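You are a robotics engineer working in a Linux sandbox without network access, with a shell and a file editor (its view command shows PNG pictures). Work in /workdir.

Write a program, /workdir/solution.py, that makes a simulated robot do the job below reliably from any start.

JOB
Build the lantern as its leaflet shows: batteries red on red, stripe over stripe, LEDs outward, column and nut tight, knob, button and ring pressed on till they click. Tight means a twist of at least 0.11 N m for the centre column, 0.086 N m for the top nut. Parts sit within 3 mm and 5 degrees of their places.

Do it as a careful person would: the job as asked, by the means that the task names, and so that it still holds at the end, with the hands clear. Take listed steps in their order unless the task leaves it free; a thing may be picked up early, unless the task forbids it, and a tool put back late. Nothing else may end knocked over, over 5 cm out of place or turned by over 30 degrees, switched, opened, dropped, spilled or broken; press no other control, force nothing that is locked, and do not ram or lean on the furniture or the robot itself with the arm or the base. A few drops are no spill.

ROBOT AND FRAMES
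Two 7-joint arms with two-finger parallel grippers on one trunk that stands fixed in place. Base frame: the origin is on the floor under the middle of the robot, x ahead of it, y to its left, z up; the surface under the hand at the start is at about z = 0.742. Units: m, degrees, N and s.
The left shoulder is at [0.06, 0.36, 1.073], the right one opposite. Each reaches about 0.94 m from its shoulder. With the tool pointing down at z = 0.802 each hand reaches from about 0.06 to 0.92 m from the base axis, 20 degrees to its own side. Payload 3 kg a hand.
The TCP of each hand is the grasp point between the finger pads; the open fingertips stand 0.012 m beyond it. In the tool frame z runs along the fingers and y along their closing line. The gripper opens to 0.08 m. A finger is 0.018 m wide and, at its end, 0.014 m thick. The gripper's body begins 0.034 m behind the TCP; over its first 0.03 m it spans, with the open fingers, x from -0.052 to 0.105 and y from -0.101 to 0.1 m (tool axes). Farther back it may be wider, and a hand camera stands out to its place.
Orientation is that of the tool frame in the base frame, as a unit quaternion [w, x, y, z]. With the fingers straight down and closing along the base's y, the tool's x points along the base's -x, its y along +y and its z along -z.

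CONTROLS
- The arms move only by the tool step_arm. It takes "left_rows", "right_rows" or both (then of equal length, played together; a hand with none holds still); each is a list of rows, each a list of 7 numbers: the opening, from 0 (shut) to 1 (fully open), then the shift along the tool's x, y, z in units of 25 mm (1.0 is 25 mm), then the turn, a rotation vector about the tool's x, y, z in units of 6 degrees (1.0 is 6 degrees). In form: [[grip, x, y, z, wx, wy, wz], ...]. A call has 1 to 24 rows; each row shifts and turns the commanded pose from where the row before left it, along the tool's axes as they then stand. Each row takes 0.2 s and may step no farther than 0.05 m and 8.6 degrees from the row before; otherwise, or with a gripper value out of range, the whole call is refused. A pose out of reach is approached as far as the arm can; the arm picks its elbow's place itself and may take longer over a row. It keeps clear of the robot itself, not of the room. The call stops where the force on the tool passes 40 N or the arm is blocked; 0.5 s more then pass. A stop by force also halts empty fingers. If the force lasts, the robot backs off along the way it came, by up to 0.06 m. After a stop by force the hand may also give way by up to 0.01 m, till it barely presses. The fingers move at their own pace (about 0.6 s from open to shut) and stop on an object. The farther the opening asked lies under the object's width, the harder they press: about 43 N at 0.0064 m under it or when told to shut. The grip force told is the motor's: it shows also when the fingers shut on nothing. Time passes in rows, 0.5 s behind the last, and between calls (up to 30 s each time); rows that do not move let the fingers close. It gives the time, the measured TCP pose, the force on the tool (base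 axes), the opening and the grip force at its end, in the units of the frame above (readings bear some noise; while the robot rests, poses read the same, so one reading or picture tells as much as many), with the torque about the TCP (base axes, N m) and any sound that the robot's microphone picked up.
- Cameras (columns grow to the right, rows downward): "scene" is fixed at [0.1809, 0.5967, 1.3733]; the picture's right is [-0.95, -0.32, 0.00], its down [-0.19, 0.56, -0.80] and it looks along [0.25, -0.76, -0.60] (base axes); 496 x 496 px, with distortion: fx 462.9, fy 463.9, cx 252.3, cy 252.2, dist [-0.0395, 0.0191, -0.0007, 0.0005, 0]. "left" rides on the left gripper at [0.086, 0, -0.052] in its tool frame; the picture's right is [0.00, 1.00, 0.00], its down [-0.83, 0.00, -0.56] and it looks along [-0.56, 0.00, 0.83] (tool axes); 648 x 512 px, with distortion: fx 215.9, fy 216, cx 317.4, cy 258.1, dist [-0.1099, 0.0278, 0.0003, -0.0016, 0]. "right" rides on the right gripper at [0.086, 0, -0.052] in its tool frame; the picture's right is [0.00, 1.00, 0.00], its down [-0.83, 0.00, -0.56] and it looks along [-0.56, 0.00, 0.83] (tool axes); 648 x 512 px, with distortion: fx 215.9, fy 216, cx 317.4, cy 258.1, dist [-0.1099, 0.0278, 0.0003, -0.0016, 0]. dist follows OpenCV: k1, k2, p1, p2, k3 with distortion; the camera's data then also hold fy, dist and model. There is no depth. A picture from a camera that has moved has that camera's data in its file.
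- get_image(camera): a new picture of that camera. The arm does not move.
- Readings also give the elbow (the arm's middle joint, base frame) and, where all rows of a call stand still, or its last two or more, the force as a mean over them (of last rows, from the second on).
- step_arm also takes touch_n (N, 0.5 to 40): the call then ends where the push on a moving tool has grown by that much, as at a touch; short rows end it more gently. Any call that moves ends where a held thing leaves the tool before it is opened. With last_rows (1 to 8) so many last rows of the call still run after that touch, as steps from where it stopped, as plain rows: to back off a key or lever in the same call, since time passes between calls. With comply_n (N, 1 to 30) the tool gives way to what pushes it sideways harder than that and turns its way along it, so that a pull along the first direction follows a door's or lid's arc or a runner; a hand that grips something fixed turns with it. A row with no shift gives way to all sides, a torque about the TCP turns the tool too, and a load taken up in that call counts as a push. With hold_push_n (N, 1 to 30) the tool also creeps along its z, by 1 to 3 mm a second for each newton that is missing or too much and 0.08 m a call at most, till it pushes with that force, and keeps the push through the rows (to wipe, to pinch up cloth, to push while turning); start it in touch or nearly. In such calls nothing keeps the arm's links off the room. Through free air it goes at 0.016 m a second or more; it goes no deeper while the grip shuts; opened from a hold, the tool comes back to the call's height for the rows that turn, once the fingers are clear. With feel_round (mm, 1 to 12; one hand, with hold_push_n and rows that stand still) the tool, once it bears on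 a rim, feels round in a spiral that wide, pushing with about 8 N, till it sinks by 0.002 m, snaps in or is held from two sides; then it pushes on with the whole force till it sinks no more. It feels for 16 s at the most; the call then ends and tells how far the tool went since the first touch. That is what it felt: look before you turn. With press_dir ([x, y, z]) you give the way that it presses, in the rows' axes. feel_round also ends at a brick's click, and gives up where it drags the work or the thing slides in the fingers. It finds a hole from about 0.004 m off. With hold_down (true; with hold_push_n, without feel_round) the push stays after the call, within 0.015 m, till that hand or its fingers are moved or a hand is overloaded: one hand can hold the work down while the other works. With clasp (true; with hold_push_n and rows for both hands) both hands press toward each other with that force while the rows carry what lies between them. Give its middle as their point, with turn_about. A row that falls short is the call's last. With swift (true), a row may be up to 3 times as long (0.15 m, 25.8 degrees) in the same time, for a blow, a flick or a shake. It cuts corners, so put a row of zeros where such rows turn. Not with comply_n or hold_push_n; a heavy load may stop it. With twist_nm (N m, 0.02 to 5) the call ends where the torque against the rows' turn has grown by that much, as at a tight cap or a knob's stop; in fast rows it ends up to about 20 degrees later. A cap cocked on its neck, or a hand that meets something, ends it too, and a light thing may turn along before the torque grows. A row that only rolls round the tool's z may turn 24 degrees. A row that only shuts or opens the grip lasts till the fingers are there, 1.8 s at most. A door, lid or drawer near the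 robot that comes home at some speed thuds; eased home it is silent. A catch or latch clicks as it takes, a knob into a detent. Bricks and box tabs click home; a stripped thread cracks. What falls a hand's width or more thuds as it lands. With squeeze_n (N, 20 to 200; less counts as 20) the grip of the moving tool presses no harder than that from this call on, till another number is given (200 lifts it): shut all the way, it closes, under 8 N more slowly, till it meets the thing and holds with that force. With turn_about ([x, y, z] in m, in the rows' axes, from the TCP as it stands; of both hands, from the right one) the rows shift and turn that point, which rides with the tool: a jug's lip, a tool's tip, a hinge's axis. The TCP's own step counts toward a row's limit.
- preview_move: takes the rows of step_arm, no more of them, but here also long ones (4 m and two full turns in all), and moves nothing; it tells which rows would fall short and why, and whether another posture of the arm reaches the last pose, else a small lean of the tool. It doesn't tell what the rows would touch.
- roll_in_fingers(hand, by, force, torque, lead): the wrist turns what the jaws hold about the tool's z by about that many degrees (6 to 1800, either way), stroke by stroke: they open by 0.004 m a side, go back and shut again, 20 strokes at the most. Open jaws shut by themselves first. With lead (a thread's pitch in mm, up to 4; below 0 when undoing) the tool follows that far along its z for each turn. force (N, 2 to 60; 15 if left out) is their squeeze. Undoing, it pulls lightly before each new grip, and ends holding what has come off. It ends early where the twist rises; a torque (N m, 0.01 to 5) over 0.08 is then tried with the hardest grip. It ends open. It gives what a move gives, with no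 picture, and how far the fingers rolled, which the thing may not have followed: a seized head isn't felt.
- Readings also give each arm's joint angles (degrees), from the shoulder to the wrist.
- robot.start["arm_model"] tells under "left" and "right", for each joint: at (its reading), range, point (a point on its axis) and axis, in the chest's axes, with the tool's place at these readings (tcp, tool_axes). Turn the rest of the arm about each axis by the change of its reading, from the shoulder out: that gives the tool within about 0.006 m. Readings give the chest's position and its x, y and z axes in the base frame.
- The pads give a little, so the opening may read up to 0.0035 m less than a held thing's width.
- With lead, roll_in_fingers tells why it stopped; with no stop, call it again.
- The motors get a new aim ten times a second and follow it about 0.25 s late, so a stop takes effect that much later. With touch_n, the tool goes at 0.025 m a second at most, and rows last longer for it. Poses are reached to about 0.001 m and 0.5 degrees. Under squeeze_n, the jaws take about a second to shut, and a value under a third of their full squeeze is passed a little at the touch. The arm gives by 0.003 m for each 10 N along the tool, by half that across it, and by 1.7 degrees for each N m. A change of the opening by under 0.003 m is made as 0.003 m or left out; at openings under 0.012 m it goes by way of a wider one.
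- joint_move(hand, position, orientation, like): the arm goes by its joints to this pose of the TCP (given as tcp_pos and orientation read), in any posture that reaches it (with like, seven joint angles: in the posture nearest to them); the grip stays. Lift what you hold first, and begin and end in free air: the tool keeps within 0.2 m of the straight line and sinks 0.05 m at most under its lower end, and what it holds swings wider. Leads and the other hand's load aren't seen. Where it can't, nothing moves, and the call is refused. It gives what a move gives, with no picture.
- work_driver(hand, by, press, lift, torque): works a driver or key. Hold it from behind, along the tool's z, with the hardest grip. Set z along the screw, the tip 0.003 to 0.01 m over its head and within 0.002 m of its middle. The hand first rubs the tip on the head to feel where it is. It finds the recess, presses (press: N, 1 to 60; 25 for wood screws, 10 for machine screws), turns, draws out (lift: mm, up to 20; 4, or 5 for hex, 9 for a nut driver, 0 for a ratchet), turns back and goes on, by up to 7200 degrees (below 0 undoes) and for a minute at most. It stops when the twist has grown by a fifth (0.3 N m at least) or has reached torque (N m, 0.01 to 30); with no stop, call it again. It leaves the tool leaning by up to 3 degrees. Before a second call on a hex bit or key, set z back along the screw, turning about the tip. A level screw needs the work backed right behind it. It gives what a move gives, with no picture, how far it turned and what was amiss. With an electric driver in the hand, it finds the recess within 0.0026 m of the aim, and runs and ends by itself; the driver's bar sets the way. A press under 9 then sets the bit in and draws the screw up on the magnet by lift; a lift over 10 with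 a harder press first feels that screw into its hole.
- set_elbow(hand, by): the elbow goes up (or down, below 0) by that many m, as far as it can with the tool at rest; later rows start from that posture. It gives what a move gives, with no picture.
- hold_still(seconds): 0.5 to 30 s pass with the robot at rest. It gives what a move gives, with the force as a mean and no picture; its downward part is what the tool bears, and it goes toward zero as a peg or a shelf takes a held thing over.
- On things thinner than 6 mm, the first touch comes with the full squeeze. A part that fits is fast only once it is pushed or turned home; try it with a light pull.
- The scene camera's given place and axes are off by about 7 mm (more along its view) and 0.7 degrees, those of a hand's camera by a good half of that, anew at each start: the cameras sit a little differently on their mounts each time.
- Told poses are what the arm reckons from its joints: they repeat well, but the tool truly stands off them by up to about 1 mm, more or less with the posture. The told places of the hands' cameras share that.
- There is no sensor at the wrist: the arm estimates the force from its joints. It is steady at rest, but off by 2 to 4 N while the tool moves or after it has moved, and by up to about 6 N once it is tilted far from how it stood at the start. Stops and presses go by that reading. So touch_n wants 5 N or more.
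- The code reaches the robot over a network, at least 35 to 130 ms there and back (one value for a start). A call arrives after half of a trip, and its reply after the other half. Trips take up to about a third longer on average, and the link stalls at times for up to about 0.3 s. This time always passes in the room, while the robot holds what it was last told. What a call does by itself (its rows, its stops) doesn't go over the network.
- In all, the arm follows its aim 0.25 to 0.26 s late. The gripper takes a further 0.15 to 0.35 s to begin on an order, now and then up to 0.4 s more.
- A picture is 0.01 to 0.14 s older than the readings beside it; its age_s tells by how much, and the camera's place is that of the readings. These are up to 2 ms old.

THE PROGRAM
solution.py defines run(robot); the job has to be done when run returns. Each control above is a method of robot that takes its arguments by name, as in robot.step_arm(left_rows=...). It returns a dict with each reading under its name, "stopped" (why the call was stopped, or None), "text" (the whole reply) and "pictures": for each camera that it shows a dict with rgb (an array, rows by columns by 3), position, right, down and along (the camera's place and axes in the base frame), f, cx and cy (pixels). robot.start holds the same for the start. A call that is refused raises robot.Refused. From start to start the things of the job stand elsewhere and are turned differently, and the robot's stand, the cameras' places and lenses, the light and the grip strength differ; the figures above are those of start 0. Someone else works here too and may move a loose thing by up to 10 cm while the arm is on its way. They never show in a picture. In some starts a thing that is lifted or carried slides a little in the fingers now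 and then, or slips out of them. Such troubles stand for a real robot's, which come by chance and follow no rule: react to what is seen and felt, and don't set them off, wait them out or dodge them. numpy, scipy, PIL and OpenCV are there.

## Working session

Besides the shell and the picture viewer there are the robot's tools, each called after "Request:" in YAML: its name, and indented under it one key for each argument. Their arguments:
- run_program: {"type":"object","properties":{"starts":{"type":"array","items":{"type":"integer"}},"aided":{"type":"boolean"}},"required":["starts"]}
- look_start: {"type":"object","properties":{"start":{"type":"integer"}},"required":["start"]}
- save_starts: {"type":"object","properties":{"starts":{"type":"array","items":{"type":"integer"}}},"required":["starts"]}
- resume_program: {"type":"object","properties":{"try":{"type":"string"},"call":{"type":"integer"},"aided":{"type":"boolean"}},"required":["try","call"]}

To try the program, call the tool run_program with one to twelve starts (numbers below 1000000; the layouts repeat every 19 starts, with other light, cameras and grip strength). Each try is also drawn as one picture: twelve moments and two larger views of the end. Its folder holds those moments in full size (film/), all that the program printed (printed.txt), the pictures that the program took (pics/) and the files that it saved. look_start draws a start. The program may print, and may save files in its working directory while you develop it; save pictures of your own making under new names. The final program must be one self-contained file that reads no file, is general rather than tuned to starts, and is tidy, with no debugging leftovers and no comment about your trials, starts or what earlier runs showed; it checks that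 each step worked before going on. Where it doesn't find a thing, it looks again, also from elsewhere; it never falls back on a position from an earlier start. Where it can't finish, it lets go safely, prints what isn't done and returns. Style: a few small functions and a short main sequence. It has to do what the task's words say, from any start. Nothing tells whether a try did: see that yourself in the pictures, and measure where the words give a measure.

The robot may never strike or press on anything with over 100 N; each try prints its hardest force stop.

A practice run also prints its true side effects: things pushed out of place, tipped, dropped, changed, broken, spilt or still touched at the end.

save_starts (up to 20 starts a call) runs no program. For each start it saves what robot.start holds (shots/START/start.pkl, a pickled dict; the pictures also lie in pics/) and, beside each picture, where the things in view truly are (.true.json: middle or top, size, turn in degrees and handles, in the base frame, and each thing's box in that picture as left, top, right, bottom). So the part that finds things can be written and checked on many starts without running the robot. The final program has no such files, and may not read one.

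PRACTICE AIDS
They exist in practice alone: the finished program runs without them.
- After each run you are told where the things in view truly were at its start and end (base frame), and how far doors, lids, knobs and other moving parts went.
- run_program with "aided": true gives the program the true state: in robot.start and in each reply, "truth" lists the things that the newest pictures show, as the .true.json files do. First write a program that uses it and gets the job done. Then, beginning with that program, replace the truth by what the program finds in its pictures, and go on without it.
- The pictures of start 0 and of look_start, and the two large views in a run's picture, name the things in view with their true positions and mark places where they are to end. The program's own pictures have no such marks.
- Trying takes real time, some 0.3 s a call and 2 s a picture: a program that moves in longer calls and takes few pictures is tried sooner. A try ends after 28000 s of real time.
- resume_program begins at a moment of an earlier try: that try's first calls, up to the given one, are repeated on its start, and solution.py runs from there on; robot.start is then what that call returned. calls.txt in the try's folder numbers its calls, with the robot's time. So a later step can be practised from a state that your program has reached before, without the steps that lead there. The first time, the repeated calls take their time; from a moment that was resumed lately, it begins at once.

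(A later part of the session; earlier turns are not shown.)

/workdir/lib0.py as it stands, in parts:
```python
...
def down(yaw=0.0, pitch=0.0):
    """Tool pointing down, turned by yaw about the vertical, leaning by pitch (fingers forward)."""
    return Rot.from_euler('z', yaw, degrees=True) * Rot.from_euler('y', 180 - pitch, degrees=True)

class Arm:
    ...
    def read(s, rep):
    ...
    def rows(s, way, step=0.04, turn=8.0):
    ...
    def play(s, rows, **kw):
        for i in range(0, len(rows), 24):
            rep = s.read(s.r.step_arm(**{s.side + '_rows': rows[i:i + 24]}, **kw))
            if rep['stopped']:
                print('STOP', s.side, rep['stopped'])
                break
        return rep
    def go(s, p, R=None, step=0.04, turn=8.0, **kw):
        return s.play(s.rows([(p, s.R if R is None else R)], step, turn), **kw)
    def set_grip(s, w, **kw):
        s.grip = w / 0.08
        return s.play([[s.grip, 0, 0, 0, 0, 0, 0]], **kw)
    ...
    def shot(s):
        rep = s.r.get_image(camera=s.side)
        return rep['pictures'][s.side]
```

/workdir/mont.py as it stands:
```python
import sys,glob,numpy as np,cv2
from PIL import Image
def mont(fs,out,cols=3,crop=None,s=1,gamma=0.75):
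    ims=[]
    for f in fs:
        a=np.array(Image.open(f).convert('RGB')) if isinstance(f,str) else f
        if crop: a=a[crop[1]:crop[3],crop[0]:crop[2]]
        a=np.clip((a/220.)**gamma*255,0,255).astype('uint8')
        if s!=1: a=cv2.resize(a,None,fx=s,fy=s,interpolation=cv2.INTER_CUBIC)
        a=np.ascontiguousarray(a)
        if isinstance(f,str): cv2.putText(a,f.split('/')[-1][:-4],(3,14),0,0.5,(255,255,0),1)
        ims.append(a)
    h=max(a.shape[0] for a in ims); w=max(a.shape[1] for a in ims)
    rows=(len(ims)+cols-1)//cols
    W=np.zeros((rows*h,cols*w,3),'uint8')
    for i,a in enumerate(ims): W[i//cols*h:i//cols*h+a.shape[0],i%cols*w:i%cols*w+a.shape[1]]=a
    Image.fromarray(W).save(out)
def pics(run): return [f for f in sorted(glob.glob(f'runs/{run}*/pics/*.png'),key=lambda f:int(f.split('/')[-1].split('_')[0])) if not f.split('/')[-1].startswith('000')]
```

View /workdir/tmp/a.png

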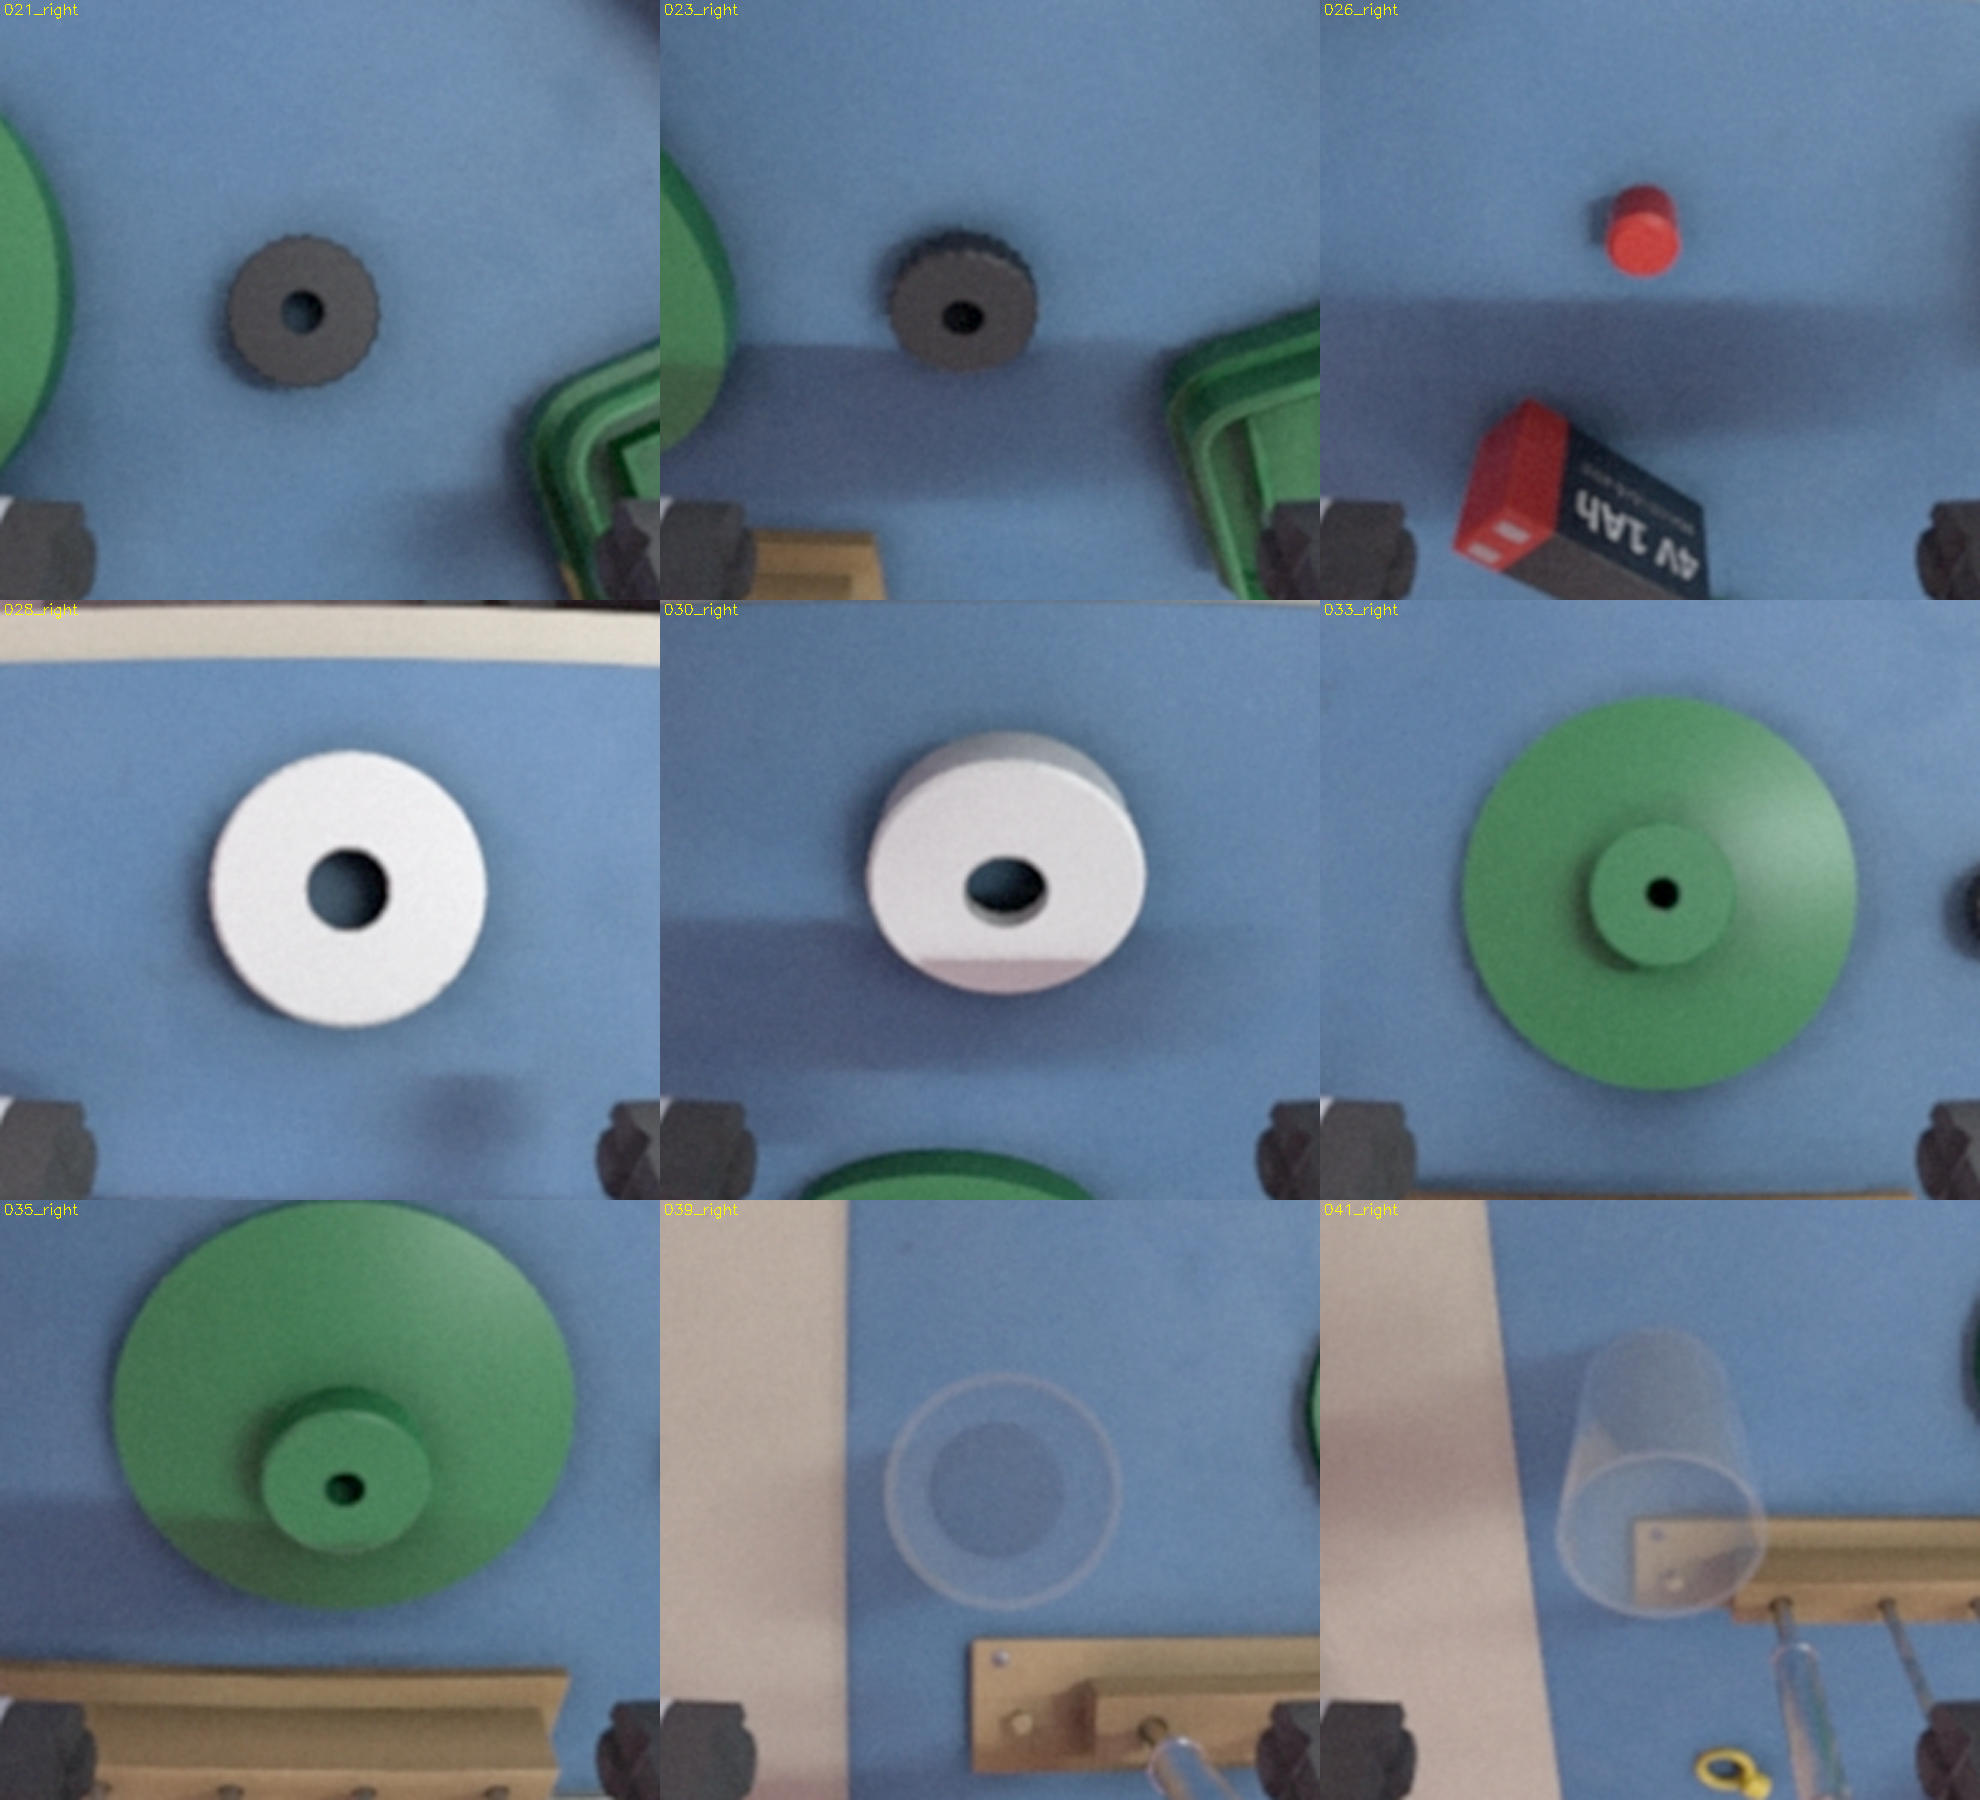

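View /workdir/tmp/b.png

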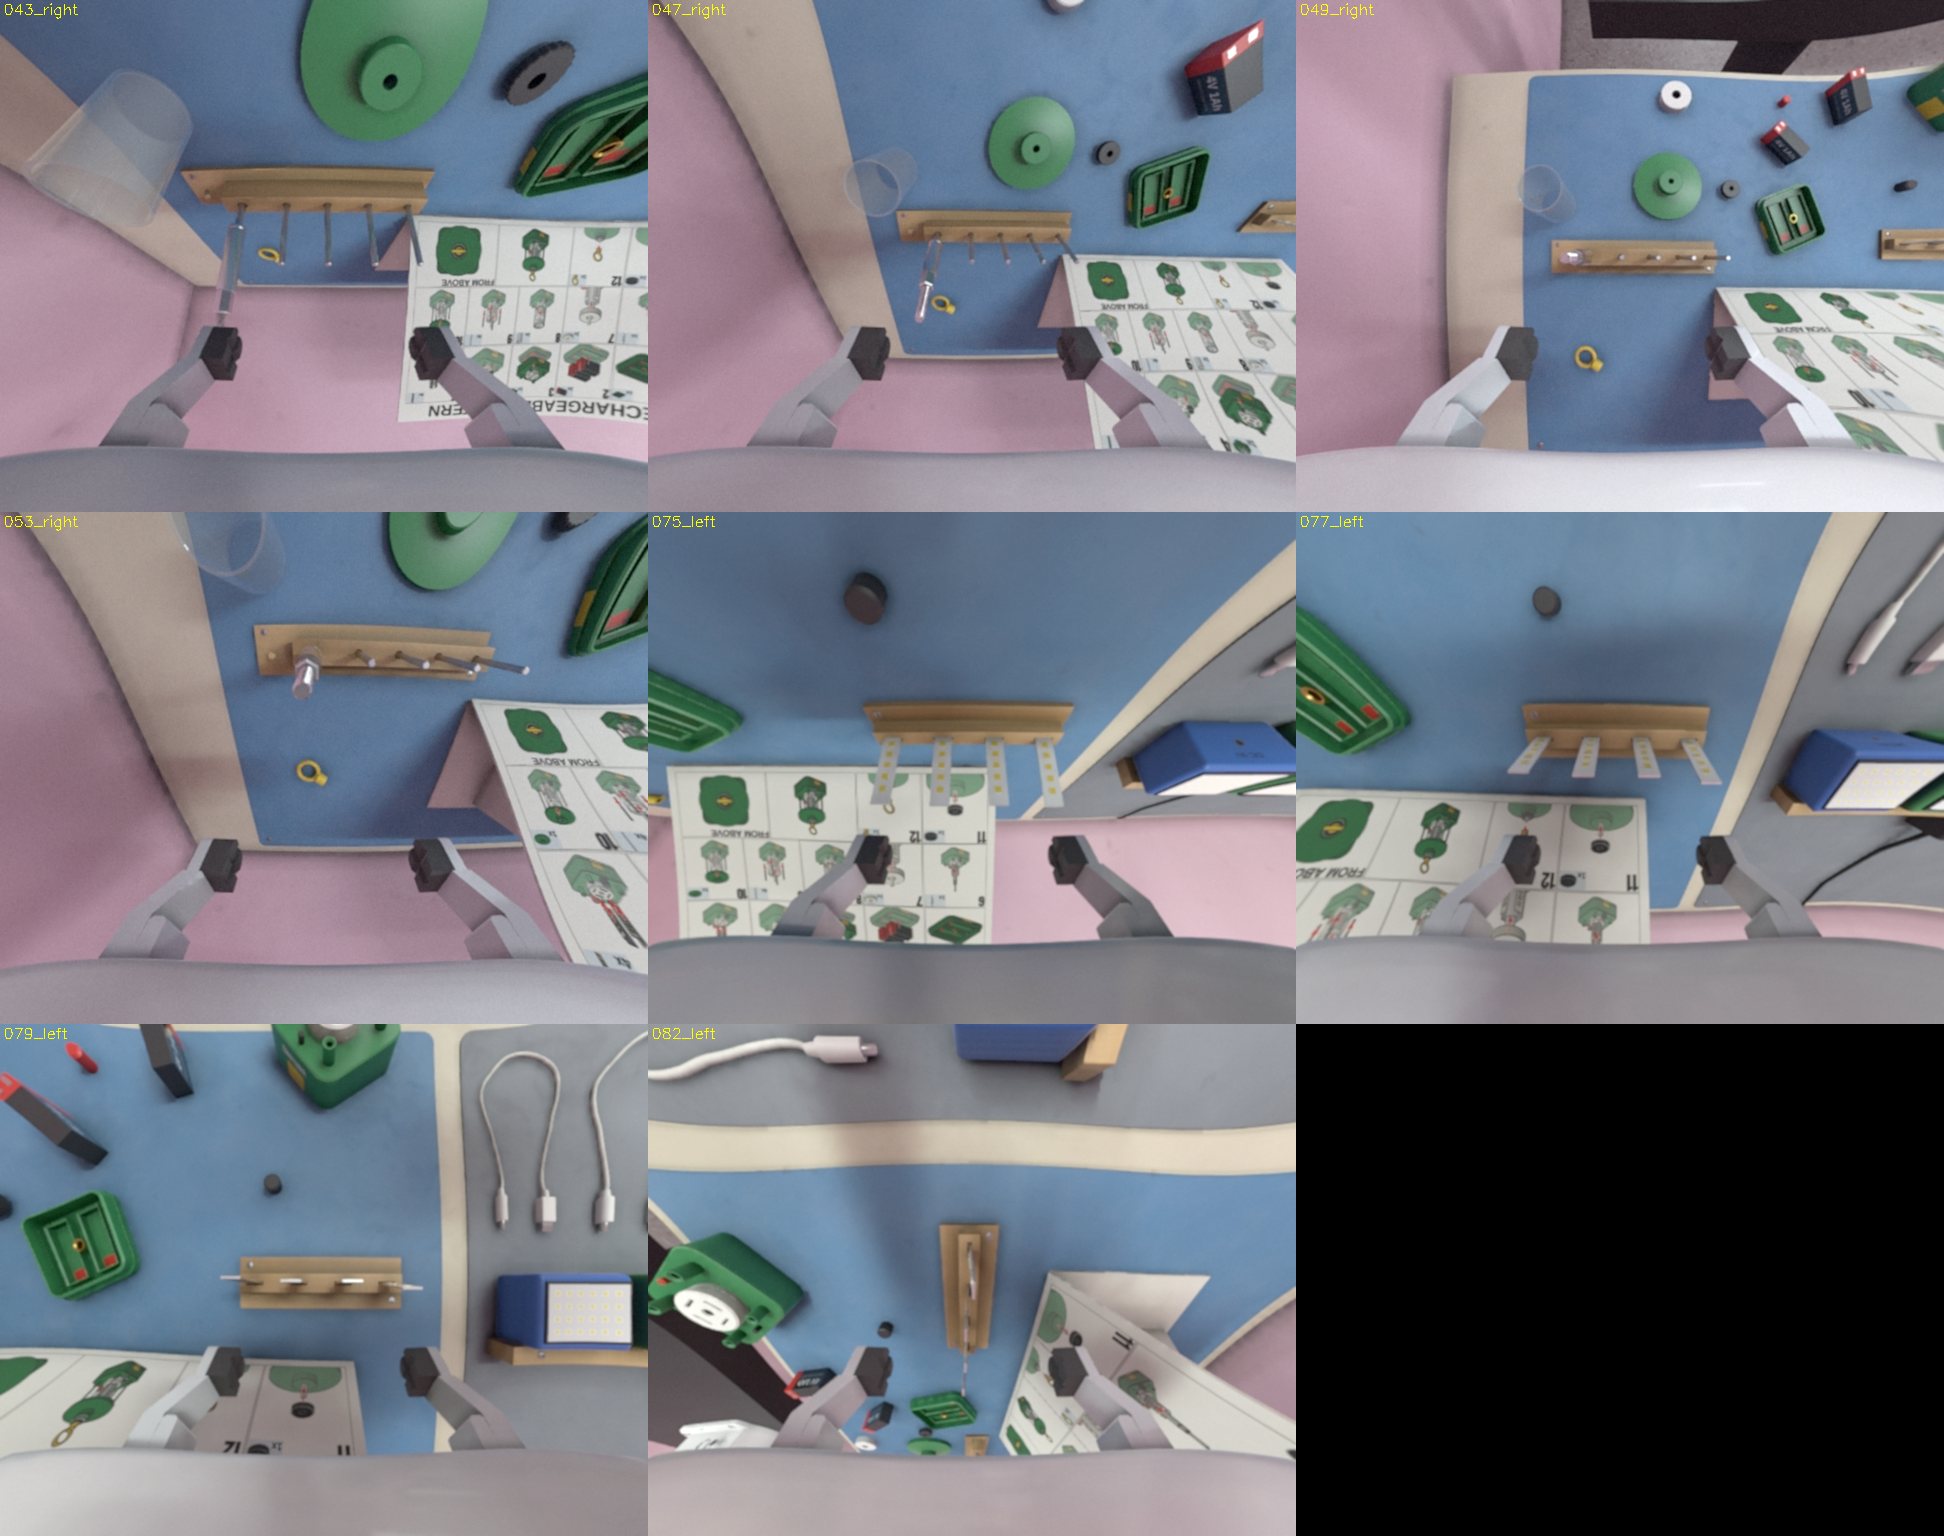

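```bash
cd /workdir; cat > exp3.py <<'EOF'
CAM=np.array([0.086,0,-0.052]); AL=np.array([-0.56,0,0.83]); AL/=np.linalg.norm(AL)
def view(A, target, yaw, pitch, dist, name):
    Rr = down(yaw, pitch)
    c = np.array(target) - Rr.apply(AL) * dist
    p = c - Rr.apply(CAM)
    A.play(A.rows([(p, Rr)]))
    rep = A.r.get_image(camera=A.side)
    print(name, yaw, pitch, np.round(A.p - p, 4), A.q)
def run(robot):
    L, R = Arm(robot, 'left'), Arm(robot, 'right')
    L.go([0.45, 0.15, 1.05], down())
    R.go([0.45, -0.25, 1.0], down(60))
    T=[0.45,0.15,1.07]
    view(R, T, 90, 56, 0.26, 'side')
    L.go([0.45, 0.15, 1.05], down(90)); R.shot()
    L.go([0.45, 0.15, 1.05], down(-90)); R.shot()
    L.set_grip(0.03); R.shot(); L.shot()
    L.set_grip(0.0); R.shot(); L.shot()
    L.set_grip(0.08)
    view(R, [0.45,0.15,1.04], 90, 56, 0.17, 'close')
    L.go([0.45, 0.15, 1.11], down(-45));
    view(R, [0.45,0.15,1.11], 90, 80, 0.19, 'below')
    view(R, T, 90, 56, 0.3, 'side')
    R.go([0.45, -0.25, 1.0], down(0))
    for i in range(4):
        R.play([[1,0,0,0,0,0,0]]); print('zero', R.p, R.f, R.rep['t'])
    for i in range(8):
        R.play([[1,0,0.008,0,0,0,0]]); print('0.2mm', R.p, R.f, R.rep['t'])
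    for i in range(5):
        R.play([[1,0,-0.04,0,0,0,0]]); print('-1mm', R.p, R.f, R.rep['t'])
    for i in range(3):
        R.read(robot.hold_still(seconds=0.5)); print('hold', R.p, R.f, R.rep['t'])
    for k in range(4):
        tgt=np.array([0.45+0.03*k,-0.25+0.05*(k%2),0.95])
        for i in range(4):
            R.go(tgt, down(0)); print('goto', i, np.round((R.p-tgt)*1000,1), R.f, R.rep['t'])
    print(robot.preview_move(right_rows=[[1,-10,0,0,0,0,0],[1,-10,0,0,0,0,0]]))
    rep=robot.joint_move(hand='right', position=[0.5,-0.3,1.0], orientation=[0,0,1,0], like=[0,0,0,130,0,50,0]); print(rep['text'])
EOF
cat lib0.py exp3.py > solution.py
```

```text
(no output)
```

Request:
run_program:
  starts: [0]

```text
start 0: the program ran to its end; ended at 59 s after 61 calls; force stops 1, the hardest at 40 N; side effects: none; picture: runs/005_start0/film.png
truly, at the start (base frame, m): lantern base middle [0.55, -0.152, 0.752], turned 22.0 degrees; battery middle [0.348, -0.056, 0.759], turned -165.0 degrees; battery middle [0.427, -0.167, 0.759], turned -133.0 degrees; lantern deck middle [0.337, 0.119, 0.768], turned 37.0 degrees; led board middle [0.591, 0.168, 0.783], turned -90.0 degrees; led board middle [0.589, 0.126, 0.783], turned -90.0 degrees; led board middle [0.589, 0.084, 0.783], turned -90.0 degrees; led board middle [0.589, 0.042, 0.783], turned -90.0 degrees; guard rod middle [0.615, -0.31, 0.794], turned -90.0 degrees; guard rod middle [0.615, -0.352, 0.794], turned -90.0 degrees; guard rod middle [0.615, -0.394, 0.794], turned -90.0 degrees; guard rod middle [0.615, -0.436, 0.794], turned -90.0 degrees; board retainer middle [0.349, -0.345, 0.749], turned 29.0 degrees; clear globe middle [0.532, -0.536, 0.788], turned 29.0 degrees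; lantern hood middle [0.501, -0.361, 0.756], turned -159.0 degrees; dimmer knob middle [0.49, 0.056, 0.749], turned -153.0 degrees
truly, at the end (base frame, m): lantern base middle [0.55, -0.152, 0.752], turned 22.0 degrees; battery middle [0.348, -0.056, 0.759], turned -165.0 degrees; battery middle [0.427, -0.167, 0.759], turned -133.0 degrees; lantern deck middle [0.337, 0.119, 0.768], turned 37.0 degrees; led board middle [0.591, 0.168, 0.783], turned -90.0 degrees; led board middle [0.589, 0.126, 0.783], turned -90.0 degrees; led board middle [0.589, 0.084, 0.783], turned -90.0 degrees; led board middle [0.589, 0.042, 0.783], turned -90.0 degrees; guard rod middle [0.615, -0.31, 0.794], turned -90.0 degrees; guard rod middle [0.615, -0.352, 0.794], turned -90.0 degrees; guard rod middle [0.615, -0.394, 0.794], turned -90.0 degrees; guard rod middle [0.615, -0.436, 0.794], turned -90.0 degrees; board retainer middle [0.349, -0.345, 0.749], turned 29.0 degrees; clear globe middle [0.532, -0.536, 0.788], turned 29.0 degrees; lantern hood middle [0.501, -0.361, 0.756], turned -159.0 degrees; dimmer knob middle [0.49, 0.056, 0.749], turned -153.0 degrees
2  0.  -0.3] 33.8
0.2mm [ 0.4503 -0.2487  1.0003] [-0.3  0.4  0. ] 34.6
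0.2mm [ 0.4503 -0.2487  1.0003] [-0.4  0.2 -0.3] 35.4
0.2mm [ 0.4503 -0.2487  1.0003] [-0.2  0.1 -0.3] 36.1
0.2mm [ 0.4503 -0.2487  1.0003] [-0.3  0.5 -0.3] 36.9
-1mm [ 0.4506 -0.2496  1.0001] [ 0.2  0.2 -0.2] 37.7
-1mm [ 0.45   -0.251   1.0004] [-0.1 -0.6 -1.5] 38.5
-1mm [ 0.4504 -0.252   1.0004] [-0.2 -1.  -1.1] 39.3
-1mm [ 0.4504 -0.252   1.0005] [ 0.  -1.1 -1.2] 40.0
-1mm [ 0.4498 -0.2537  1.0004] [-0.8  0.4 -1.2] 40.8
hold [ 0.4498 -0.2536  1.0004] [-0.9  0.5 -0.8] 41.9
hold [ 0.4498 -0.2536  1.0004] [-0.8  0.5 -1. ] 43.0
hold [ 0.4498 -0.2537  1.0004] [-0.9  0.3 -1. ] 44.1
goto 0 [-0.1 -0.2 -0.3] [ 0.  -0.7  0.1] 45.1
goto 1 [-0.2 -0.2 -0.3] [-0.5  0.6 -1.1] 45.8
goto 2 [0.2 1.  0.2] [-0.9  0.7 -0.6] 46.6
goto 3 [0.7 0.3 0.5] [-0.4  0.8  0. ] 47.4
goto 0 [-0.4 -0.7  0.6] [-1.  -0.5 -2.5] 48.4
goto 1 [ 0.2  0.6 -0.7] [-0.9 -1.   0.2] 49.2
goto 2 [-0.3 -0.8  0.6] [ 0.5  0.3 -1.9] 50.0
goto 3 [0.2 0.  0. ] [-1.6 -1.6 -0.5] 50.7
goto 0 [ 0.2 -0.4 -0.2] [-0.4  1.3 -0.3] 51.7
goto 1 [ 0.   1.  -0.4] [-0.7  0.2  0. ] 52.5
goto 2 [-0.7 -0.3 -0.3] [ 1.1  0.6 -0.4] 53.3
goto 3 [ 0.1 -0.1  0.6] [ 0.2 -0.5 -0.5] 54.1
goto 0 [ 0.6  0.7 -0.4] [-0.3 -0.1 -0.3] 55.0
goto 1 [ 0.2 -0.5  0.5] [ 0.4  0.7 -0.9] 55.8
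goto 2 [-0.2  0.5 -0.6] [ 0.2  0.4 -0.3] 56.6
goto 3 [ 0.  -0.6  0.6] [-0.6  0.5 -0.4] 57.4
{'stopped': None, 'text': 'right hand would fall short: row 2 (row 2: the arm is stretched; short by 0.194 m and 0.0 degrees; no clear posture reaches the last pose from here)', 'right hand would fall short': 'row 2 (row 2: the arm is stretched; short by 0.194 m and 0.0 degrees; no clear posture reaches the last pose from here)', 'pictures': {}}
t: 59.3
left_tcp_pos: [0.4494, 0.152, 1.0509]
left_orientation: [-0.001, 0.954, -0.299, -0.001]
left_force: [-0.2, 1.2, -0.5]
left_torque: [-0.15, 0.11, 0.05]
left_gripper_width: 0.0799
left_grasp_force: 0.0
left_joint angles: [-73.2, -98.5, 61.0, 132.3, 76.0, 117.0, 118.5]
left_elbow: [0.0371, 0.034, 1.0661]
right_tcp_pos: [0.4999, -0.3006, 0.9999]
right_orientation: [-0.001, 0.0, 1.0, 0.001]
right_force: [-1.5, 0.2, -1.0]
right_torque: [0.0, -0.11, 0.05]
right_gripper_width: 0.0799
right_grasp_force: 0.0
right_joint angles: [4.8, -12.2, 2.9, 143.6, 0.9, 48.7, 6.9]
right_elbow: [0.073, -0.3549, 1.3989]
chest position: [-0.0001, 0.0001, 1.073]
chest axes: [[1.0, -0.0001, 0.0001], [0.0001, 1.0, 0.0], [-0.0001, 0.0, 1.0]]
stops so far: 1, the hardest at 40 N
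```

```bash
cd /workdir; head -32 runs/005_start0/printed.txt; python3 -c "
from mont import *
fs=pics('005')
mont(fs,'tmp/a.png',3,None,1)
"
```

```text
side 90 56 [-0.0001 -0.0007  0.0013] [46.3, -16.5, -13.9, 140.6, 70.2, 44.2, -107.1]
STOP right stopped in row 3 (right hand): the force on the tool passed its limit at 40 N (the readings are from after the stop) (hand on the other arm); the commanded pose is now the measured one
close 90 56 [-0.0003 -0.0228  0.0077] [123.3, -43.8, -78.7, 141.2, 8.1, 11.7, -64.3]
below 90 80 [-0.0009  0.001   0.0001] [127.2, -72.8, -83.2, 146.7, 3.7, -3.8, -78.1]
side 90 56 [ 0.0009 -0.0007  0.    ] [98.4, -51.5, -67.3, 148.9, 3.3, 23.3, -65.1]
zero [ 0.4506 -0.2496  1.0003] [-0.4 -0.1  0.2] 27.6
zero [ 0.4506 -0.2496  1.0004] [-0.4 -0.2  0.2] 28.4
zero [ 0.4506 -0.2496  1.0004] [-0.8  0.   0.2] 29.1
zero [ 0.4506 -0.2496  1.0004] [-0.6  0.   0.2] 29.9
0.2mm [ 0.4506 -0.2496  1.0004] [-0.6  0.   0. ] 30.7
0.2mm [ 0.4506 -0.2496  1.0004] [-0.7 -0.2  0.3] 31.5
0.2mm [ 0.4506 -0.2496  1.0004] [-0.7 -0.1  0.1] 32.3
0.2mm [ 0.4503 -0.2487  1.0003] [-0.2  0.  -0.3] 33.8
0.2mm [ 0.4503 -0.2487  1.0003] [-0.3  0.4  0. ] 34.6
0.2mm [ 0.4503 -0.2487  1.0003] [-0.4  0.2 -0.3] 35.4
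0.2mm [ 0.4503 -0.2487  1.0003] [-0.2  0.1 -0.3] 36.1
0.2mm [ 0.4503 -0.2487  1.0003] [-0.3  0.5 -0.3] 36.9
-1mm [ 0.4506 -0.2496  1.0001] [ 0.2  0.2 -0.2] 37.7
-1mm [ 0.45   -0.251   1.0004] [-0.1 -0.6 -1.5] 38.5
-1mm [ 0.4504 -0.252   1.0004] [-0.2 -1.  -1.1] 39.3
-1mm [ 0.4504 -0.252   1.0005] [ 0.  -1.1 -1.2] 40.0
-1mm [ 0.4498 -0.2537  1.0004] [-0.8  0.4 -1.2] 40.8
hold [ 0.4498 -0.2536  1.0004] [-0.9  0.5 -0.8] 41.9
hold [ 0.4498 -0.2536  1.0004] [-0.8  0.5 -1. ] 43.0
hold [ 0.4498 -0.2537  1.0004] [-0.9  0.3 -1. ] 44.1
goto 0 [-0.1 -0.2 -0.3] [ 0.  -0.7  0.1] 45.1
goto 1 [-0.2 -0.2 -0.3] [-0.5  0.6 -1.1] 45.8
goto 2 [0.2 1.  0.2] [-0.9  0.7 -0.6] 46.6
goto 3 [0.7 0.3 0.5] [-0.4  0.8  0. ] 47.4
goto 0 [-0.4 -0.7  0.6] [-1.  -0.5 -2.5] 48.4
goto 1 [ 0.2  0.6 -0.7] [-0.9 -1.   0.2] 49.2
goto 2 [-0.3 -0.8  0.6] [ 0.5  0.3 -1.9] 50.0
```

View /workdir/tmp/a.png

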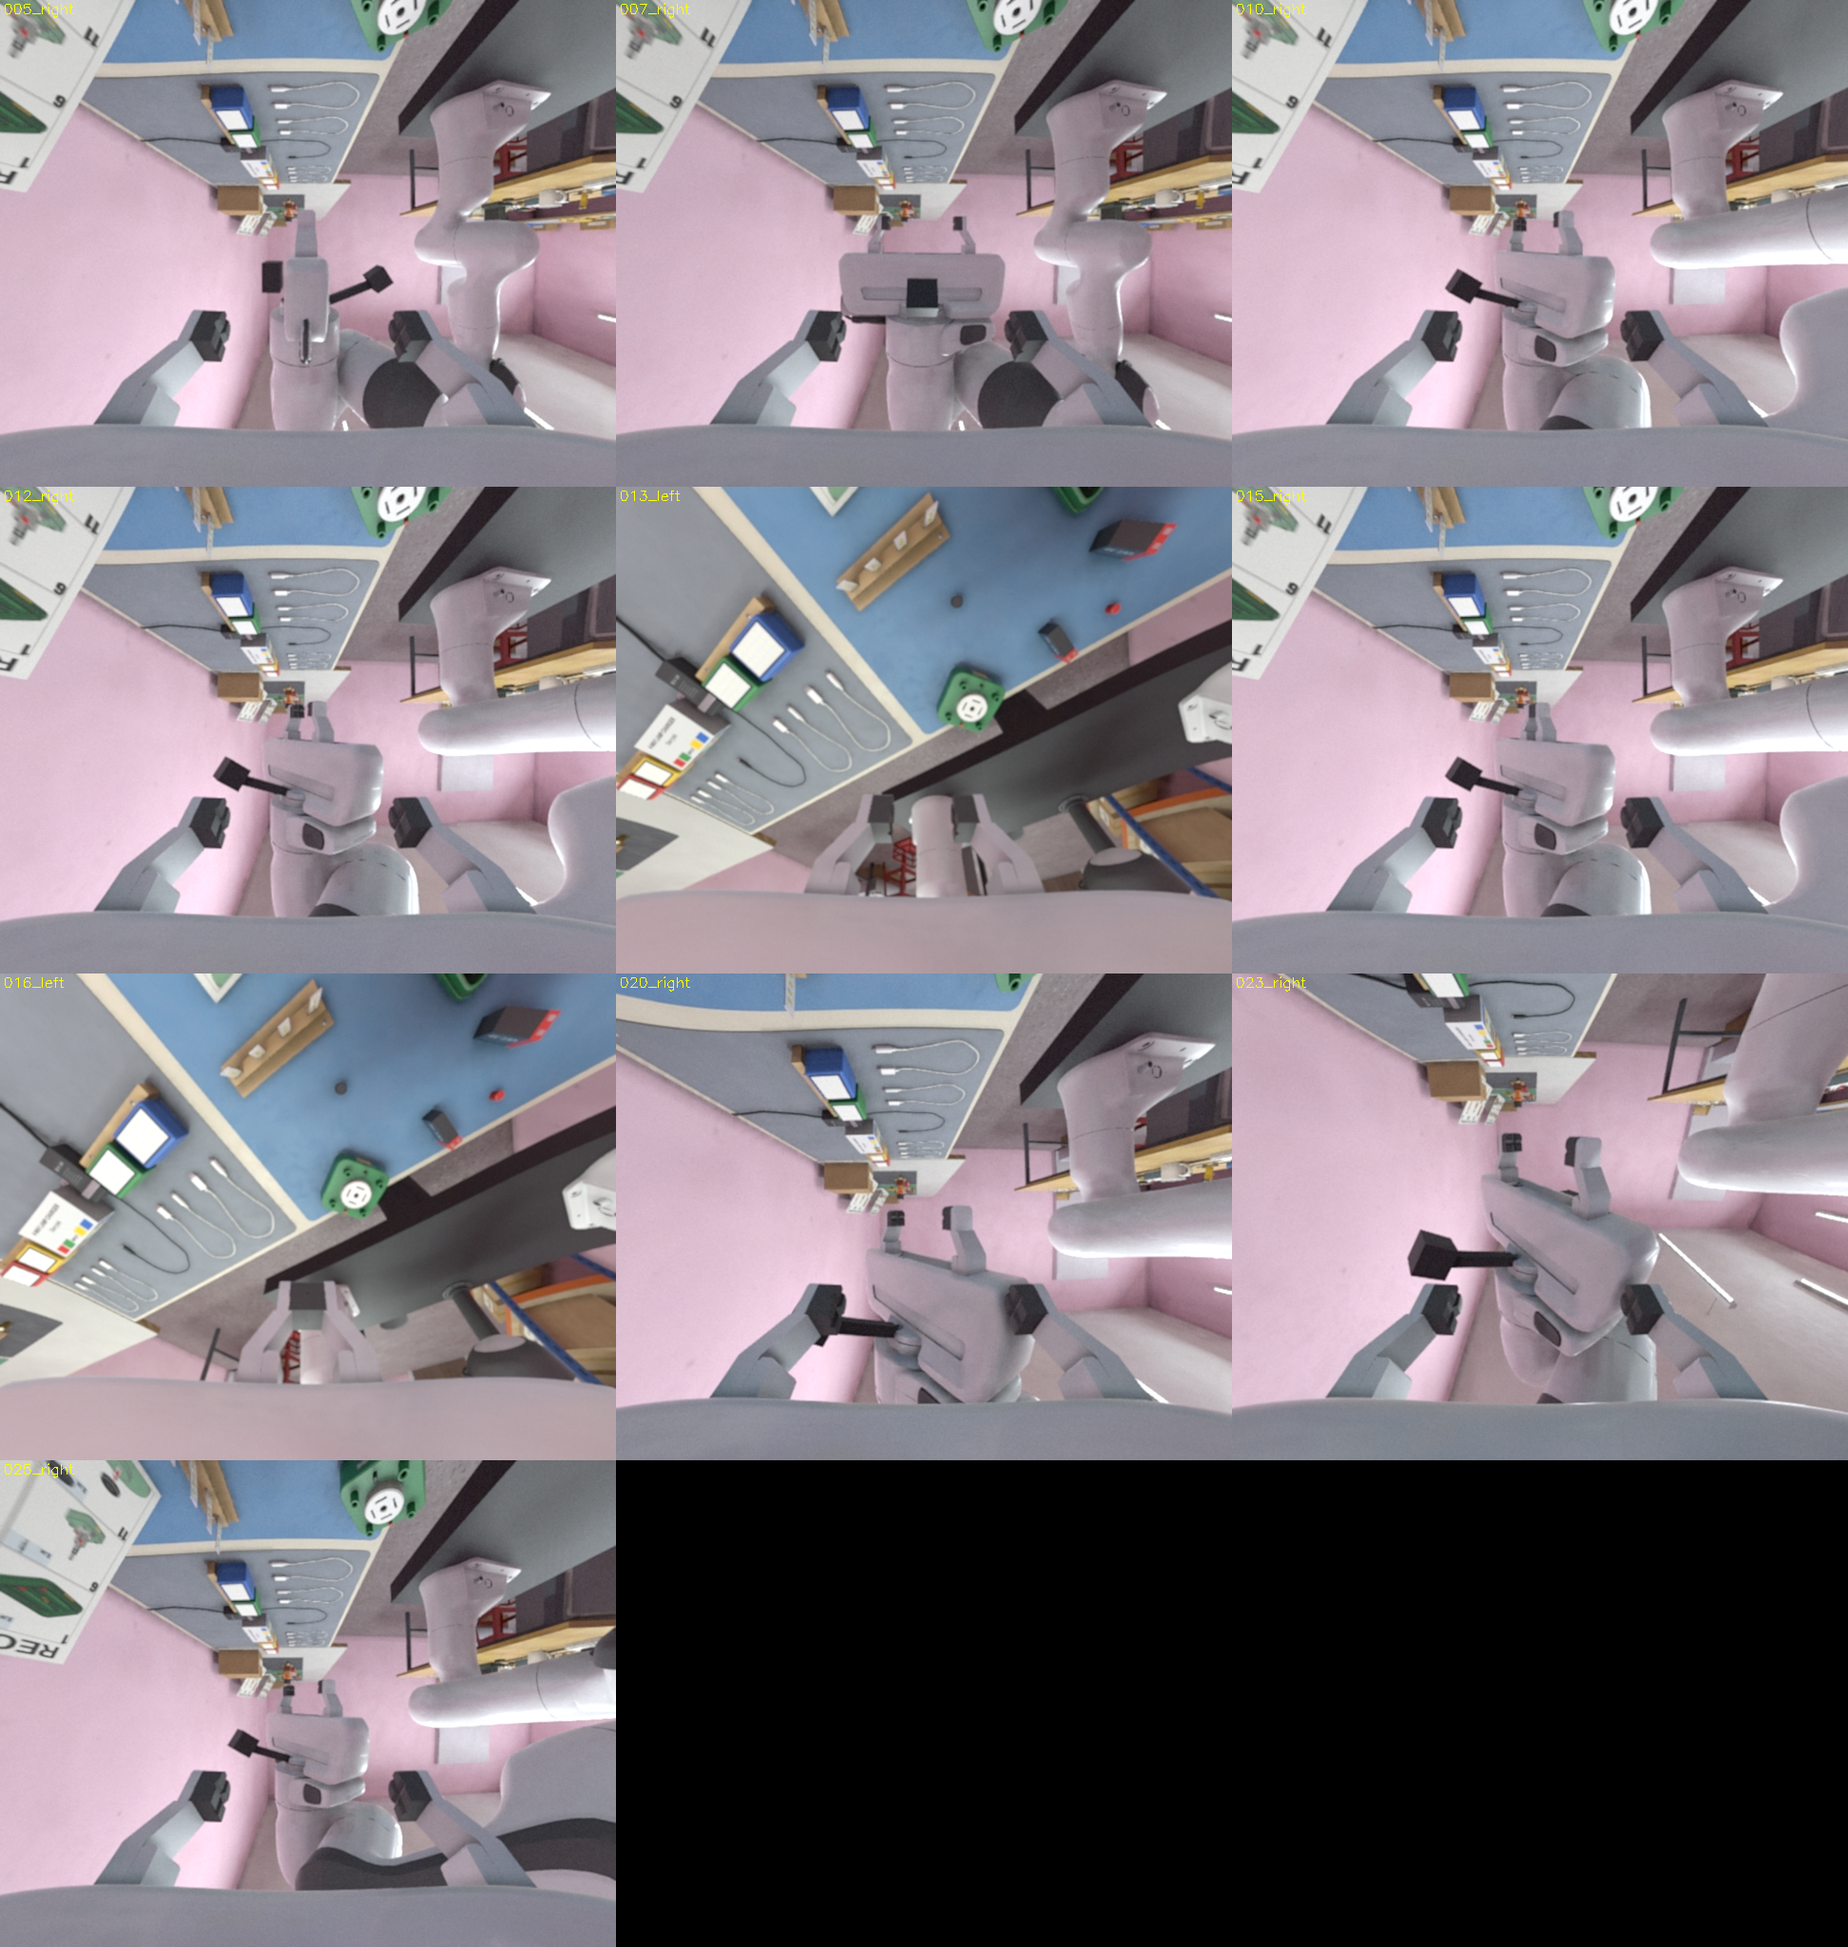

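```bash
cd /workdir; python3 -c "
from mont import *
fs=pics('005')
def c(f,b,s):
    a=np.array(Image.open(f))[b[1]:b[3],b[0]:b[2]]
    a=np.clip((a/255.)**0.6*255,0,255).astype('uint8')
    return cv2.resize(a,None,fx=s,fy=s,interpolation=cv2.INTER_CUBIC)
mont([c(fs[0],(260,200,440,380),3.5),c(fs[1],(225,200,425,380),3.3),c(fs[8],(260,150,400,290),4.5),c(fs[0],(180,310,260,390),8),c(fs[0],(395,310,475,390),8),c(fs[6],(240,300,400,440),4)],'tmp/a.png',3,None,1,1)
"
```

```text
(no output)
```

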